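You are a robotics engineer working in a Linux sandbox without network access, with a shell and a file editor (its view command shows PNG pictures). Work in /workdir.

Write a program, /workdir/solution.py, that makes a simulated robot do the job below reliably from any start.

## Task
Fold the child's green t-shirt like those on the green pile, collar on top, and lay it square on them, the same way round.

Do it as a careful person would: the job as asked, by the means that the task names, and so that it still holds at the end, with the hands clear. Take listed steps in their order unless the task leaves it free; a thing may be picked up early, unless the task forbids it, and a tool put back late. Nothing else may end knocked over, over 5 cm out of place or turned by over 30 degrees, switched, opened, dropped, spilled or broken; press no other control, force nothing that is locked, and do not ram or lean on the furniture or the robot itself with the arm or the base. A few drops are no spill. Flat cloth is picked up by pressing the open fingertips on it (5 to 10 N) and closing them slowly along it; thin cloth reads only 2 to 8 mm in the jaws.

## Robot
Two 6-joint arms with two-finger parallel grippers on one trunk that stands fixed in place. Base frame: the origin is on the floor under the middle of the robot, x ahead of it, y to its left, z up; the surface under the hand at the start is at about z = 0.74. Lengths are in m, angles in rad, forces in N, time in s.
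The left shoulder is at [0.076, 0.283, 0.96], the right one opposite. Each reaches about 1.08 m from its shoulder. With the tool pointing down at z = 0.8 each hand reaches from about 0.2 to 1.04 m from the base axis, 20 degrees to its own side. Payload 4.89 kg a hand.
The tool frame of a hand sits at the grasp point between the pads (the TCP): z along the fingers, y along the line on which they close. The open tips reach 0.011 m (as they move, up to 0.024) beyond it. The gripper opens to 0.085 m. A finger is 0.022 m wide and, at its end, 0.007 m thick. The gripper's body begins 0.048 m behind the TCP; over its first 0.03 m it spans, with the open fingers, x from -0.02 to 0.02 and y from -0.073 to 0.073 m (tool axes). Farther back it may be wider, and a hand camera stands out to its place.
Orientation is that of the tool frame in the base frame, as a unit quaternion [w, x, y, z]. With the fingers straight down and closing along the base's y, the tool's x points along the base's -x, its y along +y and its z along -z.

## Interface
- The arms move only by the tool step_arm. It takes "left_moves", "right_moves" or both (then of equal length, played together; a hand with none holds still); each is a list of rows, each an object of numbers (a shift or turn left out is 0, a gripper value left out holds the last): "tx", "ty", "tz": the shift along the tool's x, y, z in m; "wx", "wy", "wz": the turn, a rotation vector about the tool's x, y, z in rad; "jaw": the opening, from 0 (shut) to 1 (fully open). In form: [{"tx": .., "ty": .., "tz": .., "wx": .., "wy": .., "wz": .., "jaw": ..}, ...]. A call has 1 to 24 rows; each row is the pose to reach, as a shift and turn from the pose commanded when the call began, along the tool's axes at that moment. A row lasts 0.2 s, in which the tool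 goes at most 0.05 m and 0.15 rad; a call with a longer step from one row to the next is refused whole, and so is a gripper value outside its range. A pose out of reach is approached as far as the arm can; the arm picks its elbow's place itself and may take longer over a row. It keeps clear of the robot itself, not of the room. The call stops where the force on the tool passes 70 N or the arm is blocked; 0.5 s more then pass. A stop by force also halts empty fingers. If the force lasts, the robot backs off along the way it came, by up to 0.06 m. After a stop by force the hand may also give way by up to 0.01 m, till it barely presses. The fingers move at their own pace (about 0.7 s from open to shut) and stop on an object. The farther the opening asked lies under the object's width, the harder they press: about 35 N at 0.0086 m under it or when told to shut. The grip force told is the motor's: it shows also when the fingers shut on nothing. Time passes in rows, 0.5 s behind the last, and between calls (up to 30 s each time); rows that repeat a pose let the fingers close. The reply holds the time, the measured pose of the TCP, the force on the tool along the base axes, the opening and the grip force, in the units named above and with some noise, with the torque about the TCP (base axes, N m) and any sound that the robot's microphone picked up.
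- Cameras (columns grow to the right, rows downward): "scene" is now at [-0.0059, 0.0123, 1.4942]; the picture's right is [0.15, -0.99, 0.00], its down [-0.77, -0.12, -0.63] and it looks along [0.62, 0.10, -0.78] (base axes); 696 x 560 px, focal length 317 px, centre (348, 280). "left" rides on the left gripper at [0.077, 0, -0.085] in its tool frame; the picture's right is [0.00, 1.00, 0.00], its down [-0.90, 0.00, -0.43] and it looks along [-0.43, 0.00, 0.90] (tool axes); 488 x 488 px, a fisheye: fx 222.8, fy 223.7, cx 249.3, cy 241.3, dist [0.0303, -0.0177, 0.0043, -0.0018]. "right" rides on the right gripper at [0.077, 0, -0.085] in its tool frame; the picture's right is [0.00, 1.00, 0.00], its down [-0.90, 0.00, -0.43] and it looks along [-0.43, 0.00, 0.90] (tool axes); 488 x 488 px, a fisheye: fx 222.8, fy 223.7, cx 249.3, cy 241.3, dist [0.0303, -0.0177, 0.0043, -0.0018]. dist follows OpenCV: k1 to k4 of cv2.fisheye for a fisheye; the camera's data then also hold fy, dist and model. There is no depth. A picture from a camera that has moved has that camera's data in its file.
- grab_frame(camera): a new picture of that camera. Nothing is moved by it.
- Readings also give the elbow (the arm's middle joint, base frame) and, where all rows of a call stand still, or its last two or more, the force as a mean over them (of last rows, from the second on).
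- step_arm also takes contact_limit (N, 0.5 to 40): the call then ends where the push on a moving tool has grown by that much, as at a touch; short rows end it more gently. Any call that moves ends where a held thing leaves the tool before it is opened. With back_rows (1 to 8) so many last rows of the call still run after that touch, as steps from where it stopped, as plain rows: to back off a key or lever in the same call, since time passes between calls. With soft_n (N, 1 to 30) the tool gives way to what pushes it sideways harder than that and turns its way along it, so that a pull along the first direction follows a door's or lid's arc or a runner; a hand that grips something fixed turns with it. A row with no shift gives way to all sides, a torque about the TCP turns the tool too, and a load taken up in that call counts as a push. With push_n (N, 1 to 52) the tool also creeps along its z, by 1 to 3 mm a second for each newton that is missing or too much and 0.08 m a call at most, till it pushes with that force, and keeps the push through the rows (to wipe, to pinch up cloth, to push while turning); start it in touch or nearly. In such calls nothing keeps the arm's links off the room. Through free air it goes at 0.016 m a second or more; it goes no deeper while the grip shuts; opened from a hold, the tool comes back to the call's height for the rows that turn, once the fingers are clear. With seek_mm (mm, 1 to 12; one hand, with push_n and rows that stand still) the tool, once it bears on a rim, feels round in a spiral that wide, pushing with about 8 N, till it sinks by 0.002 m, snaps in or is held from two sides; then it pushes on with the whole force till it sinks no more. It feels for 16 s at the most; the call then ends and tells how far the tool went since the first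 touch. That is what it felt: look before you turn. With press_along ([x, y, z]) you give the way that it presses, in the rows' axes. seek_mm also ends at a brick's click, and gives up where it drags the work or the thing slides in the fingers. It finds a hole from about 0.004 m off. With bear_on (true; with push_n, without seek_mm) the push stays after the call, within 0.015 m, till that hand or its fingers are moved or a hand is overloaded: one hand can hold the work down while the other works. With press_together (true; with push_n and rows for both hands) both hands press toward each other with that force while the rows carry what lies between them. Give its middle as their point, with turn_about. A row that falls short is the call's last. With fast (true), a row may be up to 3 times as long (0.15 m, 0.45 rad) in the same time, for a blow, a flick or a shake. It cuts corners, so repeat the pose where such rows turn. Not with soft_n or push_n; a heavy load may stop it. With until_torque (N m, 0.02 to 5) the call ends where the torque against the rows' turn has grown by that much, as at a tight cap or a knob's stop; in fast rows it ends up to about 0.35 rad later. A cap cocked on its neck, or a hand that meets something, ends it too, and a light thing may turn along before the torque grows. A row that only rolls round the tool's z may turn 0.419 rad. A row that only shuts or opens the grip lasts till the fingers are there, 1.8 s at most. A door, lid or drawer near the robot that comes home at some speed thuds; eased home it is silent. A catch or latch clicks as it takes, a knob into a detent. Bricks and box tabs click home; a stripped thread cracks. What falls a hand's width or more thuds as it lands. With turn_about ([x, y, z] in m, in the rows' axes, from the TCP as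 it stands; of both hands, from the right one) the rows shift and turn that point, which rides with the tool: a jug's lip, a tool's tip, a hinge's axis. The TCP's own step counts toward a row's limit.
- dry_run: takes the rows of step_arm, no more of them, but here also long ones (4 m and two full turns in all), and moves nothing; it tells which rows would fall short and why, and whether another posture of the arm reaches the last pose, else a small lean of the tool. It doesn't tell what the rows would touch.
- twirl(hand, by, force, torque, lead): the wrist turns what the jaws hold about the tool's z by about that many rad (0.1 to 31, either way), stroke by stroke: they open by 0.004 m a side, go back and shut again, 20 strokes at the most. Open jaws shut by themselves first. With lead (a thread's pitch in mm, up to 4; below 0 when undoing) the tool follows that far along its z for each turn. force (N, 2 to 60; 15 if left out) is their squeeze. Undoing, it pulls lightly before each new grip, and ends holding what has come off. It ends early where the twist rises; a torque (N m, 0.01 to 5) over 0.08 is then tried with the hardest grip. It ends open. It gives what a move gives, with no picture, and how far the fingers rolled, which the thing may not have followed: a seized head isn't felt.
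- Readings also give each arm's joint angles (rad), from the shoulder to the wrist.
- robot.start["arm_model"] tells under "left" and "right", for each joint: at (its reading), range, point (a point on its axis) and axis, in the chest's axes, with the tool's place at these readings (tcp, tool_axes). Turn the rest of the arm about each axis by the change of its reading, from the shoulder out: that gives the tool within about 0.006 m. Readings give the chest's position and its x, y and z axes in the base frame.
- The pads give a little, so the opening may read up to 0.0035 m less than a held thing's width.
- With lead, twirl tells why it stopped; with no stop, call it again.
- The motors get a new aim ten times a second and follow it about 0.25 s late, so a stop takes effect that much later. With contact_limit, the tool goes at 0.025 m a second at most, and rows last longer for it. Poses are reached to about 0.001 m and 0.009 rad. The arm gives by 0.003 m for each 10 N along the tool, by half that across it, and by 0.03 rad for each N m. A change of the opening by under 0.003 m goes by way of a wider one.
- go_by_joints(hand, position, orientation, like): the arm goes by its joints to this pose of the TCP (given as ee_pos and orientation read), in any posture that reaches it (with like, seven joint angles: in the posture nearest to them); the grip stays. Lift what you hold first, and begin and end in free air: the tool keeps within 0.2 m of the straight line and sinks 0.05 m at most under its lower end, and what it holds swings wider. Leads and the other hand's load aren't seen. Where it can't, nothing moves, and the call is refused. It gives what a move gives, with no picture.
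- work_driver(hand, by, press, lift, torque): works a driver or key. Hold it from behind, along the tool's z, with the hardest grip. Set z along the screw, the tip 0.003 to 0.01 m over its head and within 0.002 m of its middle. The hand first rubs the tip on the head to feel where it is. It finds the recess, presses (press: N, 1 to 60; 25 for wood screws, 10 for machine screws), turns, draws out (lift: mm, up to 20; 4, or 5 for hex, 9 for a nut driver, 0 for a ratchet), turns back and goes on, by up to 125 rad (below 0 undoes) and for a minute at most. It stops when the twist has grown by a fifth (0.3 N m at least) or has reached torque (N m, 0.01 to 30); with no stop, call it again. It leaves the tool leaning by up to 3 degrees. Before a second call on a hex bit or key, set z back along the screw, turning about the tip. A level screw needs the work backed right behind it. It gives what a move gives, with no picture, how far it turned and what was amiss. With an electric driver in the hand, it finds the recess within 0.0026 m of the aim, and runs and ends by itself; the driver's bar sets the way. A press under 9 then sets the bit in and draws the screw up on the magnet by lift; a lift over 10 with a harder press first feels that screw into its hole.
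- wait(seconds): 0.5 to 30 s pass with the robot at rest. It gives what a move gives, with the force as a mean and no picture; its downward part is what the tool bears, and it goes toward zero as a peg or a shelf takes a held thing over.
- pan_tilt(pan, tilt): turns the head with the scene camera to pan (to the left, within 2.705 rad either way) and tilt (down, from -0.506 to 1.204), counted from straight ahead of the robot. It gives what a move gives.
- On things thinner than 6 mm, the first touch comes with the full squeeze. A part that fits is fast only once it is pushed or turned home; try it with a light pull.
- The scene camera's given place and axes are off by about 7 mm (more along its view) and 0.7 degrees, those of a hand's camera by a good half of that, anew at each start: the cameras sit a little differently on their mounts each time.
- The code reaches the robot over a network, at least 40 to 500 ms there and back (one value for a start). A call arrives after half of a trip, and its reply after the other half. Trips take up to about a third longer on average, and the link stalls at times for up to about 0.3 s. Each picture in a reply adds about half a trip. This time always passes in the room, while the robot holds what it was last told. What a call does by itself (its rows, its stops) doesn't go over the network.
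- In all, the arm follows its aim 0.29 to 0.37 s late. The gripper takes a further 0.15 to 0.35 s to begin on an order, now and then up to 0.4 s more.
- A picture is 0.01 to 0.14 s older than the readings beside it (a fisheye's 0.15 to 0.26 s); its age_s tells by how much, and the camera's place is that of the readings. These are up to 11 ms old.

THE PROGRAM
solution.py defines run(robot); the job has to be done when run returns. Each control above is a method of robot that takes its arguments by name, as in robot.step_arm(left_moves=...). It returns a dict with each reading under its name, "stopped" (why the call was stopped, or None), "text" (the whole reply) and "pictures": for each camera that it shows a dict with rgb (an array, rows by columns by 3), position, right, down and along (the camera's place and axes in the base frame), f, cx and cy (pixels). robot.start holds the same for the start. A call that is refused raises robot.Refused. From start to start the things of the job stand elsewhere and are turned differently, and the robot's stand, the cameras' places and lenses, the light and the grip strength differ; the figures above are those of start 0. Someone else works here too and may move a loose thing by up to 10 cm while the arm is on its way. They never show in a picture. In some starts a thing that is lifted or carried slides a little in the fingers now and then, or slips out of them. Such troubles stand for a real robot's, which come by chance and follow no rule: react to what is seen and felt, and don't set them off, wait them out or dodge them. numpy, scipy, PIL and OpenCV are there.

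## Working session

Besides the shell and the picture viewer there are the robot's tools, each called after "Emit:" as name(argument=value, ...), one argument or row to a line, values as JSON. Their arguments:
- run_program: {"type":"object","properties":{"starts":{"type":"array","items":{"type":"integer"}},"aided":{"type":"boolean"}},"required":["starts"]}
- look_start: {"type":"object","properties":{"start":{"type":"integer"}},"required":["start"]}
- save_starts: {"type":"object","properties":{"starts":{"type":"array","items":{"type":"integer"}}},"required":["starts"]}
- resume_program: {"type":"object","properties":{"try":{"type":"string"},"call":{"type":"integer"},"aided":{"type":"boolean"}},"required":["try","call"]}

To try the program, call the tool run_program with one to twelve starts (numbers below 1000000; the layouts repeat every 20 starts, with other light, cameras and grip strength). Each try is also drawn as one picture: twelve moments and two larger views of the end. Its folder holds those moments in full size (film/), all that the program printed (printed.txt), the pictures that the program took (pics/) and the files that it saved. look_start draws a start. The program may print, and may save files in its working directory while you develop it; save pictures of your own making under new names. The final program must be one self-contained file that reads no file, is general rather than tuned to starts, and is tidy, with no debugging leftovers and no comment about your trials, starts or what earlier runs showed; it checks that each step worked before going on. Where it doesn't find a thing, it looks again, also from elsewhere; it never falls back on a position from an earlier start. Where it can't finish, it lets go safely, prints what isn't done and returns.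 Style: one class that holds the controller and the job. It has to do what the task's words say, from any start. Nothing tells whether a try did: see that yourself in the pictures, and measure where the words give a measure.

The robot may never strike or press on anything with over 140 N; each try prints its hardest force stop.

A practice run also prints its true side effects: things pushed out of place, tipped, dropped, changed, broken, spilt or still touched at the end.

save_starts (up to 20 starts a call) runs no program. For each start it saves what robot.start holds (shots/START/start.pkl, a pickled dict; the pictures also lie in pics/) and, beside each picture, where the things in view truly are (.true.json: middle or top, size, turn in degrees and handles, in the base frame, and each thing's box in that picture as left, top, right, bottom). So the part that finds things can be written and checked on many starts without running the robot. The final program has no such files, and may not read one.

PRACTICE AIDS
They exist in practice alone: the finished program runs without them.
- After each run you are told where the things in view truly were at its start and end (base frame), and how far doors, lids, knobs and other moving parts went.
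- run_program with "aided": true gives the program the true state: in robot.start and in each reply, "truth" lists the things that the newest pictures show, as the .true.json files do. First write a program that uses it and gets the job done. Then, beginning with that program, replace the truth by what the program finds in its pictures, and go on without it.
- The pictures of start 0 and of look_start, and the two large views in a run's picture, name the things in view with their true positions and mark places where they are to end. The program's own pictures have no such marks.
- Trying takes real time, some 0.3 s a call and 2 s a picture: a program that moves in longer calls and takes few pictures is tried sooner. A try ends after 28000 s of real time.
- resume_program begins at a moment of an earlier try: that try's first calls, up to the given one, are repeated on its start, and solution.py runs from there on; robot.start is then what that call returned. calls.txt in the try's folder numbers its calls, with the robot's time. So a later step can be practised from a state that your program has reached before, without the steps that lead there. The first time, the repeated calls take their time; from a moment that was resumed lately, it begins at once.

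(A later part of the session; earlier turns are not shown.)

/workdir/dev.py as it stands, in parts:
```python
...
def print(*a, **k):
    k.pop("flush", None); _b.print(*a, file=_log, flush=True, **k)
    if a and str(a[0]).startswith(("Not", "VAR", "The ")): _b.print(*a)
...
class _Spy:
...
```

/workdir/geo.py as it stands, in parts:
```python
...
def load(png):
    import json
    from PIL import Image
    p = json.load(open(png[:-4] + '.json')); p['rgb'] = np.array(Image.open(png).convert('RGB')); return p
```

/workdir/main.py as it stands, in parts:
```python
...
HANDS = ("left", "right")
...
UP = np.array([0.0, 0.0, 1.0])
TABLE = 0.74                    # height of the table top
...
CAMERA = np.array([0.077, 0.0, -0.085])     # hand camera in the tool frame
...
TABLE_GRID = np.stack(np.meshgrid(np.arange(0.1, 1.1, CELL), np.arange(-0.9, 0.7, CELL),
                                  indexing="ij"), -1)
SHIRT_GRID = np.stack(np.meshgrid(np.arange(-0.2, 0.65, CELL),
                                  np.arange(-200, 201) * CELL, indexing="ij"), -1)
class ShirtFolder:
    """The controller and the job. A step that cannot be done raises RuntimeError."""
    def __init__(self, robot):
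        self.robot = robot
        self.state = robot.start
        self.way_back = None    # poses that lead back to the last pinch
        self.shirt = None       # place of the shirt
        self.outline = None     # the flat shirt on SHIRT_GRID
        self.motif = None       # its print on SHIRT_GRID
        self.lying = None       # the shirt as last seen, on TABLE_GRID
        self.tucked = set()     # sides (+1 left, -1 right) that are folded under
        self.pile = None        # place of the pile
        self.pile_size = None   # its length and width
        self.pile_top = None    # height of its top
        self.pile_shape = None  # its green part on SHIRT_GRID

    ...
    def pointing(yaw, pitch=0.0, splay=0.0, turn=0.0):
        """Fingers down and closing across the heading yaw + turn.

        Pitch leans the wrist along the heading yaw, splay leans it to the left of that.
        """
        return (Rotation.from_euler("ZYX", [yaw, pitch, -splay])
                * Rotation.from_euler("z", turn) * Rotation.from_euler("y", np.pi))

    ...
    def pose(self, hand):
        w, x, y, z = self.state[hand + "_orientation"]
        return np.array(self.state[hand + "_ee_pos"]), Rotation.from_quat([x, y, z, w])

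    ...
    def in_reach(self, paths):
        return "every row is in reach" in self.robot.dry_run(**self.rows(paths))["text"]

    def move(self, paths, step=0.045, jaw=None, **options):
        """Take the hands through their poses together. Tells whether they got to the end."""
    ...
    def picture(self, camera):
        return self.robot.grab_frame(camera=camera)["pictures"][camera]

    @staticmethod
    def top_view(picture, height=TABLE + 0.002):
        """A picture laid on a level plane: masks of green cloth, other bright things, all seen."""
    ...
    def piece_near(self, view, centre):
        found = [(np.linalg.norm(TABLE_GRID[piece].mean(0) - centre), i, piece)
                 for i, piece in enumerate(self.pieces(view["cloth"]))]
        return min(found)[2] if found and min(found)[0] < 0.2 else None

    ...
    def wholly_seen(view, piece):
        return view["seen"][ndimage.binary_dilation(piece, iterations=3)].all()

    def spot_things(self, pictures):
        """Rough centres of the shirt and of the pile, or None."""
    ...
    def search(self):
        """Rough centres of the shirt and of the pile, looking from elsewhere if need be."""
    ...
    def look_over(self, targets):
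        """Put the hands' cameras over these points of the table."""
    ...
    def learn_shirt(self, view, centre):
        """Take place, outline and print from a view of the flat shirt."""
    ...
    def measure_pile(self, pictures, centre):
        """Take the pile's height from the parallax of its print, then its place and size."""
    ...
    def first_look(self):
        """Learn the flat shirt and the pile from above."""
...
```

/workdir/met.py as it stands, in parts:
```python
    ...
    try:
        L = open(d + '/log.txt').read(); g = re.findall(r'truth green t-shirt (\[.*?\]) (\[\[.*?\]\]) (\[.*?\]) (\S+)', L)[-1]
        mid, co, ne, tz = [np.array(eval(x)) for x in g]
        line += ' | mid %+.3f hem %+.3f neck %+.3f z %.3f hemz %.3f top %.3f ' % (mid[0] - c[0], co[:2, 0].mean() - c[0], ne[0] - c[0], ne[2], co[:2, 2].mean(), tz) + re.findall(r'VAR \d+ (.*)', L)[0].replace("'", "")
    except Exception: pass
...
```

```bash
cd /workdir && cat > tspot.py <<'EOF'
import sys, glob, json, numpy as np, geo, main as M
from multiprocessing import Pool
class R: start = {}
def one(d):
    n = int(d.split('start')[1]) % 20
    T = json.load(open(f'shots/{n}/pics/000_scene.true.json'))['things']
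    f = M.ShirtFolder(R)
    r = f.spot_things([geo.load(p) for p in glob.glob(d + '/pics/000_*.png')])
    if r is None: return d, None
    L, Rr = sorted(glob.glob(d + '/pics/*_left.png')), sorted(glob.glob(d + '/pics/*_right.png'))
    a = f.learn_shirt(f.top_view(geo.load(L[1])), r[0]); b = f.measure_pile([geo.load(p) for p in Rr[1:3]], r[1])
    if not (a and b): return d, None
    hem = np.mean(T[0]['own_corners'][:2], 0)[:2]
    return d, [np.linalg.norm(r[0] - T[0]['centre'][:2]), np.linalg.norm(r[1] - T[1]['centre'][:2]), *(f.shirt[:2] - hem), M.SHIRT_GRID[..., 0][f.outline].max(), *(f.pile[:2] - T[1]['centre'][:2]), f.pile[2], *f.pile_size, f.pile_top]
if __name__ == '__main__':
    res = Pool(2).map(one, [d for p in sys.argv[1].split(',') for d in sorted(glob.glob(f'runs/{p}*'))])
    print('failed', [d for d, r in res if r is None]); a = np.array([r for d, r in res if r is not None]); np.set_printoptions(precision=3, suppress=True, linewidth=200)
    print(len(a), 'rough shirt, rough pile, hem dx dy, length, pile dx dy yaw L W top'); print(a.min(0)); print(a.mean(0)); print(a.max(0))
EOF
time python tspot.py 016,018,019,020; cat main.py dev.py > solution.py
```

```text
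failed []
48 rough shirt, rough pile, hem dx dy, length, pile dx dy yaw L W top
[ 0.001  0.004 -0.014 -0.011  0.434 -0.015 -0.008  0.     0.208  0.174  0.767]
[ 0.008  0.015 -0.    -0.002  0.444 -0.004 -0.     0.029  0.212  0.179  0.777]
[0.024 0.034 0.013 0.006 0.456 0.002 0.005 0.048 0.216 0.182 0.786]
real	0m25.243s
user	0m47.704s
sys	0m1.406s
```

Emit:
run_program(
  starts=[212,213,214,215,216,217,218,219,222,224,227,230],
)

```text
start 212: the program ran to its end; ended at 96 s after 54 calls; force stops 0; side effects: none; picture: runs/021_start212/film.png
truly, at the start (base frame, m): green t-shirt middle [0.458, 0.01, 0.742], its own corners (two of the hem, then the upper outer ends) [[0.219, 0.166, 0.742], [0.235, -0.167, 0.742], [0.585, -0.236, 0.743], [0.561, 0.268, 0.743]], the middle of its top edge [0.661, 0.02, 0.742], 100% lying open; folded green t-shirt middle [0.35, -0.45, 0.771], turned -89.0 degrees; folded green t-shirt middle [0.36, -0.446, 0.75], turned -91.0 degrees; short divider middle [0.47, 0.548, 0.761], turned 0.0 degrees
truly, at the end (base frame, m): green t-shirt middle [0.335, -0.455, 0.797], its own corners (two of the hem, then the upper outer ends) [[0.441, -0.438, 0.785], [0.439, -0.466, 0.789], [0.365, -0.43, 0.796], [0.374, -0.482, 0.8]], the middle of its top edge [0.437, -0.445, 0.795], 22% lying open; folded green t-shirt middle [0.35, -0.45, 0.771], turned -89.0 degrees; folded green t-shirt middle [0.36, -0.446, 0.75], turned -91.0 degrees

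start 213: the program ran to its end; ended at 100 s after 54 calls; force stops 0; side effects: none; picture: runs/021_start213/film.png
truly, at the start (base frame, m): green t-shirt middle [0.515, -0.014, 0.742], its own corners (two of the hem, then the upper outer ends) [[0.3, 0.174, 0.742], [0.269, -0.158, 0.742], [0.606, -0.276, 0.743], [0.653, 0.227, 0.743]], the middle of its top edge [0.717, -0.033, 0.742], 100% lying open; folded green t-shirt middle [0.4, -0.45, 0.771], turned -89.0 degrees; folded green t-shirt middle [0.41, -0.446, 0.75], turned -91.0 degrees; short divider middle [0.52, 0.548, 0.761], turned 0.0 degrees
truly, at the end (base frame, m): green t-shirt middle [0.399, -0.452, 0.799], its own corners (two of the hem, then the upper outer ends) [[0.5, -0.427, 0.791], [0.499, -0.493, 0.796], [0.444, -0.417, 0.803], [0.438, -0.504, 0.794]], the middle of its top edge [0.493, -0.439, 0.802], 24% lying open; folded green t-shirt middle [0.4, -0.45, 0.771], turned -89.0 degrees; folded green t-shirt middle [0.41, -0.446, 0.75], turned -91.0 degrees

start 214: the program ran to its end; ended at 111 s after 54 calls; force stops 0; side effects: none; picture: runs/021_start214/film.png
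truly, at the start (base frame, m): green t-shirt middle [0.599, 0.085, 0.742], its own corners (two of the hem, then the upper outer ends) [[0.362, 0.244, 0.742], [0.373, -0.088, 0.742], [0.722, -0.163, 0.743], [0.706, 0.341, 0.743]], the middle of its top edge [0.802, 0.092, 0.742], 100% lying open; folded green t-shirt middle [0.5, -0.35, 0.771], turned -89.0 degrees; folded green t-shirt middle [0.51, -0.346, 0.75], turned -91.0 degrees; short divider middle [0.62, 0.648, 0.761], turned 0.0 degrees
truly, at the end (base frame, m): green t-shirt middle [0.482, -0.356, 0.797], its own corners (two of the hem, then the upper outer ends) [[0.594, -0.338, 0.785], [0.58, -0.457, 0.763], [0.523, -0.319, 0.797], [0.504, -0.383, 0.786]], the middle of its top edge [0.585, -0.339, 0.801], 27% lying open; folded green t-shirt middle [0.5, -0.35, 0.771], turned -89.0 degrees; folded green t-shirt middle [0.51, -0.346, 0.75], turned -91.0 degrees

start 215: the program ran to its end; ended at 85 s after 54 calls; force stops 0; side effects: none; picture: runs/021_start215/film.png
truly, at the start (base frame, m): green t-shirt middle [0.531, 0.01, 0.742], its own corners (two of the hem, then the upper outer ends) [[0.298, 0.175, 0.742], [0.301, -0.158, 0.742], [0.648, -0.241, 0.743], [0.644, 0.263, 0.743]], the middle of its top edge [0.734, 0.011, 0.742], 100% lying open; folded green t-shirt middle [0.35, -0.4, 0.771], turned -89.0 degrees; short divider middle [0.47, 0.598, 0.761], turned 0.0 degrees; folded green t-shirt middle [0.36, -0.396, 0.75], turned -91.0 degrees; divider holder middle [0.47, 0.62, 0.747], turned 0.0 degrees; long divider middle [0.47, 0.645, 0.761], turned 0.0 degrees
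truly, at the end (base frame, m): green t-shirt middle [0.333, -0.407, 0.802], its own corners (two of the hem, then the upper outer ends) [[0.441, -0.372, 0.787], [0.424, -0.457, 0.802], [0.359, -0.394, 0.809], [0.362, -0.464, 0.798]], the middle of its top edge [0.429, -0.405, 0.796], 21% lying open; folded green t-shirt middle [0.35, -0.4, 0.771], turned -89.0 degrees; folded green t-shirt middle [0.36, -0.396, 0.75], turned -91.0 degrees

start 216: the program ran to its end; ended at 106 s after 54 calls; force stops 0; side effects: none; picture: runs/021_start216/film.png
truly, at the start (base frame, m): green t-shirt middle [0.511, 0.04, 0.742], its own corners (two of the hem, then the upper outer ends) [[0.263, 0.181, 0.742], [0.299, -0.15, 0.742], [0.652, -0.199, 0.743], [0.598, 0.303, 0.743]], the middle of its top edge [0.713, 0.061, 0.742], 100% lying open; folded green t-shirt middle [0.4, -0.4, 0.771], turned -89.0 degrees; folded green t-shirt middle [0.41, -0.396, 0.75], turned -91.0 degrees; short divider middle [0.52, 0.598, 0.761], turned 0.0 degrees; divider holder middle [0.52, 0.62, 0.747], turned 0.0 degrees; long divider middle [0.52, 0.645, 0.761], turned 0.0 degrees
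truly, at the end (base frame, m): green t-shirt middle [0.378, -0.393, 0.797], its own corners (two of the hem, then the upper outer ends) [[0.48, -0.328, 0.786], [0.489, -0.407, 0.794], [0.406, -0.364, 0.799], [0.425, -0.422, 0.791]], the middle of its top edge [0.481, -0.392, 0.796], 26% lying open; folded green t-shirt middle [0.4, -0.4, 0.771], turned -89.0 degrees; folded green t-shirt middle [0.41, -0.396, 0.75], turned -91.0 degrees

start 217: the program ran to its end; ended at 92 s after 58 calls; force stops 0; side effects: none; picture: runs/021_start217/film.png
truly, at the start (base frame, m): green t-shirt middle [0.641, 0.063, 0.742], its own corners (two of the hem, then the upper outer ends) [[0.447, 0.271, 0.742], [0.381, -0.055, 0.742], [0.704, -0.207, 0.743], [0.803, 0.288, 0.743]], the middle of its top edge [0.84, 0.023, 0.742], 100% lying open; folded green t-shirt middle [0.5, -0.4, 0.771], turned -89.0 degrees; folded green t-shirt middle [0.51, -0.396, 0.75], turned -91.0 degrees; short divider middle [0.62, 0.598, 0.761], turned 0.0 degrees; divider holder middle [0.62, 0.62, 0.747], turned 0.0 degrees; long divider middle [0.62, 0.645, 0.761], turned 0.0 degrees
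truly, at the end (base frame, m): green t-shirt middle [0.49, -0.402, 0.8], its own corners (two of the hem, then the upper outer ends) [[0.587, -0.365, 0.801], [0.601, -0.422, 0.797], [0.544, -0.372, 0.812], [0.54, -0.409, 0.8]], the middle of its top edge [0.586, -0.393, 0.798], 23% lying open; folded green t-shirt middle [0.5, -0.4, 0.771], turned -89.0 degrees; folded green t-shirt middle [0.51, -0.396, 0.75], turned -91.0 degrees

start 218: the program ran to its end; ended at 88 s after 55 calls; force stops 0; side effects: none; picture: runs/021_start218/film.png
truly, at the start (base frame, m): green t-shirt middle [0.5, -0.074, 0.742], its own corners (two of the hem, then the upper outer ends) [[0.272, 0.096, 0.742], [0.266, -0.237, 0.742], [0.61, -0.328, 0.743], [0.619, 0.176, 0.743]], the middle of its top edge [0.703, -0.078, 0.742], 100% lying open; folded green t-shirt middle [0.4, -0.5, 0.771], turned -89.0 degrees; folded green t-shirt middle [0.41, -0.496, 0.75], turned -91.0 degrees
truly, at the end (base frame, m): green t-shirt middle [0.403, -0.498, 0.799], its own corners (two of the hem, then the upper outer ends) [[0.49, -0.467, 0.787], [0.501, -0.54, 0.79], [0.446, -0.479, 0.796], [0.457, -0.519, 0.799]], the middle of its top edge [0.503, -0.491, 0.786], 24% lying open; folded green t-shirt middle [0.4, -0.5, 0.771], turned -89.0 degrees; folded green t-shirt middle [0.41, -0.496, 0.75], turned -91.0 degrees

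start 219: the program ran to its end; ended at 103 s after 54 calls; force stops 0; side effects: none; picture: runs/021_start219/film.png
truly, at the start (base frame, m): green t-shirt middle [0.509, 0.007, 0.742], its own corners (two of the hem, then the upper outer ends) [[0.277, 0.172, 0.742], [0.279, -0.161, 0.742], [0.625, -0.245, 0.743], [0.623, 0.26, 0.743]], the middle of its top edge [0.712, 0.008, 0.742], 100% lying open; folded green t-shirt middle [0.35, -0.4, 0.771], turned -89.0 degrees; folded green t-shirt middle [0.36, -0.396, 0.75], turned -91.0 degrees
truly, at the end (base frame, m): green t-shirt middle [0.34, -0.395, 0.799], its own corners (two of the hem, then the upper outer ends) [[0.428, -0.382, 0.789], [0.443, -0.421, 0.79], [0.373, -0.367, 0.813], [0.384, -0.401, 0.797]], the middle of its top edge [0.439, -0.381, 0.81], 22% lying open; folded green t-shirt middle [0.35, -0.4, 0.771], turned -89.0 degrees; folded green t-shirt middle [0.36, -0.396, 0.75], turned -91.0 degrees

start 222: the program ran to its end; ended at 98 s after 55 calls; force stops 0; side effects: none; picture: runs/021_start222/film.png
truly, at the start (base frame, m): green t-shirt middle [0.554, -0.041, 0.742], its own corners (two of the hem, then the upper outer ends) [[0.317, 0.118, 0.742], [0.329, -0.215, 0.742], [0.678, -0.289, 0.743], [0.66, 0.216, 0.743]], the middle of its top edge [0.757, -0.033, 0.742], 100% lying open; folded green t-shirt middle [0.4, -0.5, 0.771], turned -89.0 degrees; folded green t-shirt middle [0.41, -0.495, 0.75], turned -91.0 degrees
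truly, at the end (base frame, m): green t-shirt middle [0.404, -0.5, 0.796], its own corners (two of the hem, then the upper outer ends) [[0.503, -0.469, 0.793], [0.509, -0.526, 0.792], [0.449, -0.462, 0.797], [0.447, -0.537, 0.797]], the middle of its top edge [0.498, -0.498, 0.81], 26% lying open; folded green t-shirt middle [0.4, -0.5, 0.771], turned -89.0 degrees; folded green t-shirt middle [0.41, -0.495, 0.75], turned -91.0 degrees

start 224: the program ran to its end; ended at 94 s after 54 calls; force stops 0; side effects: none; picture: runs/021_start224/film.png
truly, at the start (base frame, m): green t-shirt middle [0.613, -0.026, 0.742], its own corners (two of the hem, then the upper outer ends) [[0.374, 0.129, 0.742], [0.39, -0.204, 0.742], [0.739, -0.273, 0.743], [0.716, 0.231, 0.743]], the middle of its top edge [0.816, -0.017, 0.742], 100% lying open; folded green t-shirt middle [0.45, -0.45, 0.771], turned -89.0 degrees; folded green t-shirt middle [0.46, -0.445, 0.75], turned -91.0 degrees; short divider middle [0.57, 0.548, 0.761], turned 0.0 degrees
truly, at the end (base frame, m): green t-shirt middle [0.432, -0.449, 0.799], its own corners (two of the hem, then the upper outer ends) [[0.543, -0.425, 0.787], [0.536, -0.484, 0.791], [0.458, -0.437, 0.8], [0.457, -0.462, 0.788]], the middle of its top edge [0.536, -0.444, 0.794], 24% lying open; folded green t-shirt middle [0.45, -0.45, 0.771], turned -89.0 degrees; folded green t-shirt middle [0.46, -0.445, 0.75], turned -91.0 degrees

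start 227: the program ran to its end; ended at 106 s after 56 calls; force stops 0; side effects: none; picture: runs/021_start227/film.png
truly, at the start (base frame, m): green t-shirt middle [0.609, 0.144, 0.742], its own corners (two of the hem, then the upper outer ends) [[0.398, 0.336, 0.742], [0.36, 0.005, 0.742], [0.694, -0.119, 0.743], [0.752, 0.382, 0.743]], the middle of its top edge [0.811, 0.121, 0.742], 100% lying open; folded green t-shirt middle [0.45, -0.3, 0.771], turned -89.0 degrees; folded green t-shirt middle [0.46, -0.296, 0.75], turned -91.0 degrees; short divider middle [0.57, 0.698, 0.761], turned 0.0 degrees
truly, at the end (base frame, m): green t-shirt middle [0.447, -0.305, 0.799], its own corners (two of the hem, then the upper outer ends) [[0.542, -0.284, 0.792], [0.537, -0.315, 0.786], [0.471, -0.284, 0.806], [0.49, -0.322, 0.799]], the middle of its top edge [0.546, -0.306, 0.793], 24% lying open; folded green t-shirt middle [0.45, -0.3, 0.771], turned -89.0 degrees; folded green t-shirt middle [0.46, -0.296, 0.75], turned -91.0 degrees

start 230: the program ran to its end; ended at 101 s after 54 calls; force stops 0; side effects: none; picture: runs/021_start230/film.png
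truly, at the start (base frame, m): green t-shirt middle [0.642, 0.077, 0.742], its own corners (two of the hem, then the upper outer ends) [[0.385, 0.2, 0.742], [0.444, -0.128, 0.742], [0.8, -0.151, 0.743], [0.71, 0.346, 0.743]], the middle of its top edge [0.842, 0.113, 0.742], 100% lying open; folded green t-shirt middle [0.5, -0.35, 0.771], turned -89.0 degrees; folded green t-shirt middle [0.51, -0.346, 0.75], turned -91.0 degrees; short divider middle [0.62, 0.648, 0.761], turned 0.0 degrees
truly, at the end (base frame, m): green t-shirt middle [0.491, -0.339, 0.798], its own corners (two of the hem, then the upper outer ends) [[0.61, -0.293, 0.785], [0.593, -0.368, 0.791], [0.534, -0.3, 0.805], [0.538, -0.372, 0.791]], the middle of its top edge [0.586, -0.323, 0.801], 25% lying open; folded green t-shirt middle [0.5, -0.35, 0.771], turned -89.0 degrees; folded green t-shirt middle [0.51, -0.346, 0.75], turned -91.0 degrees
```

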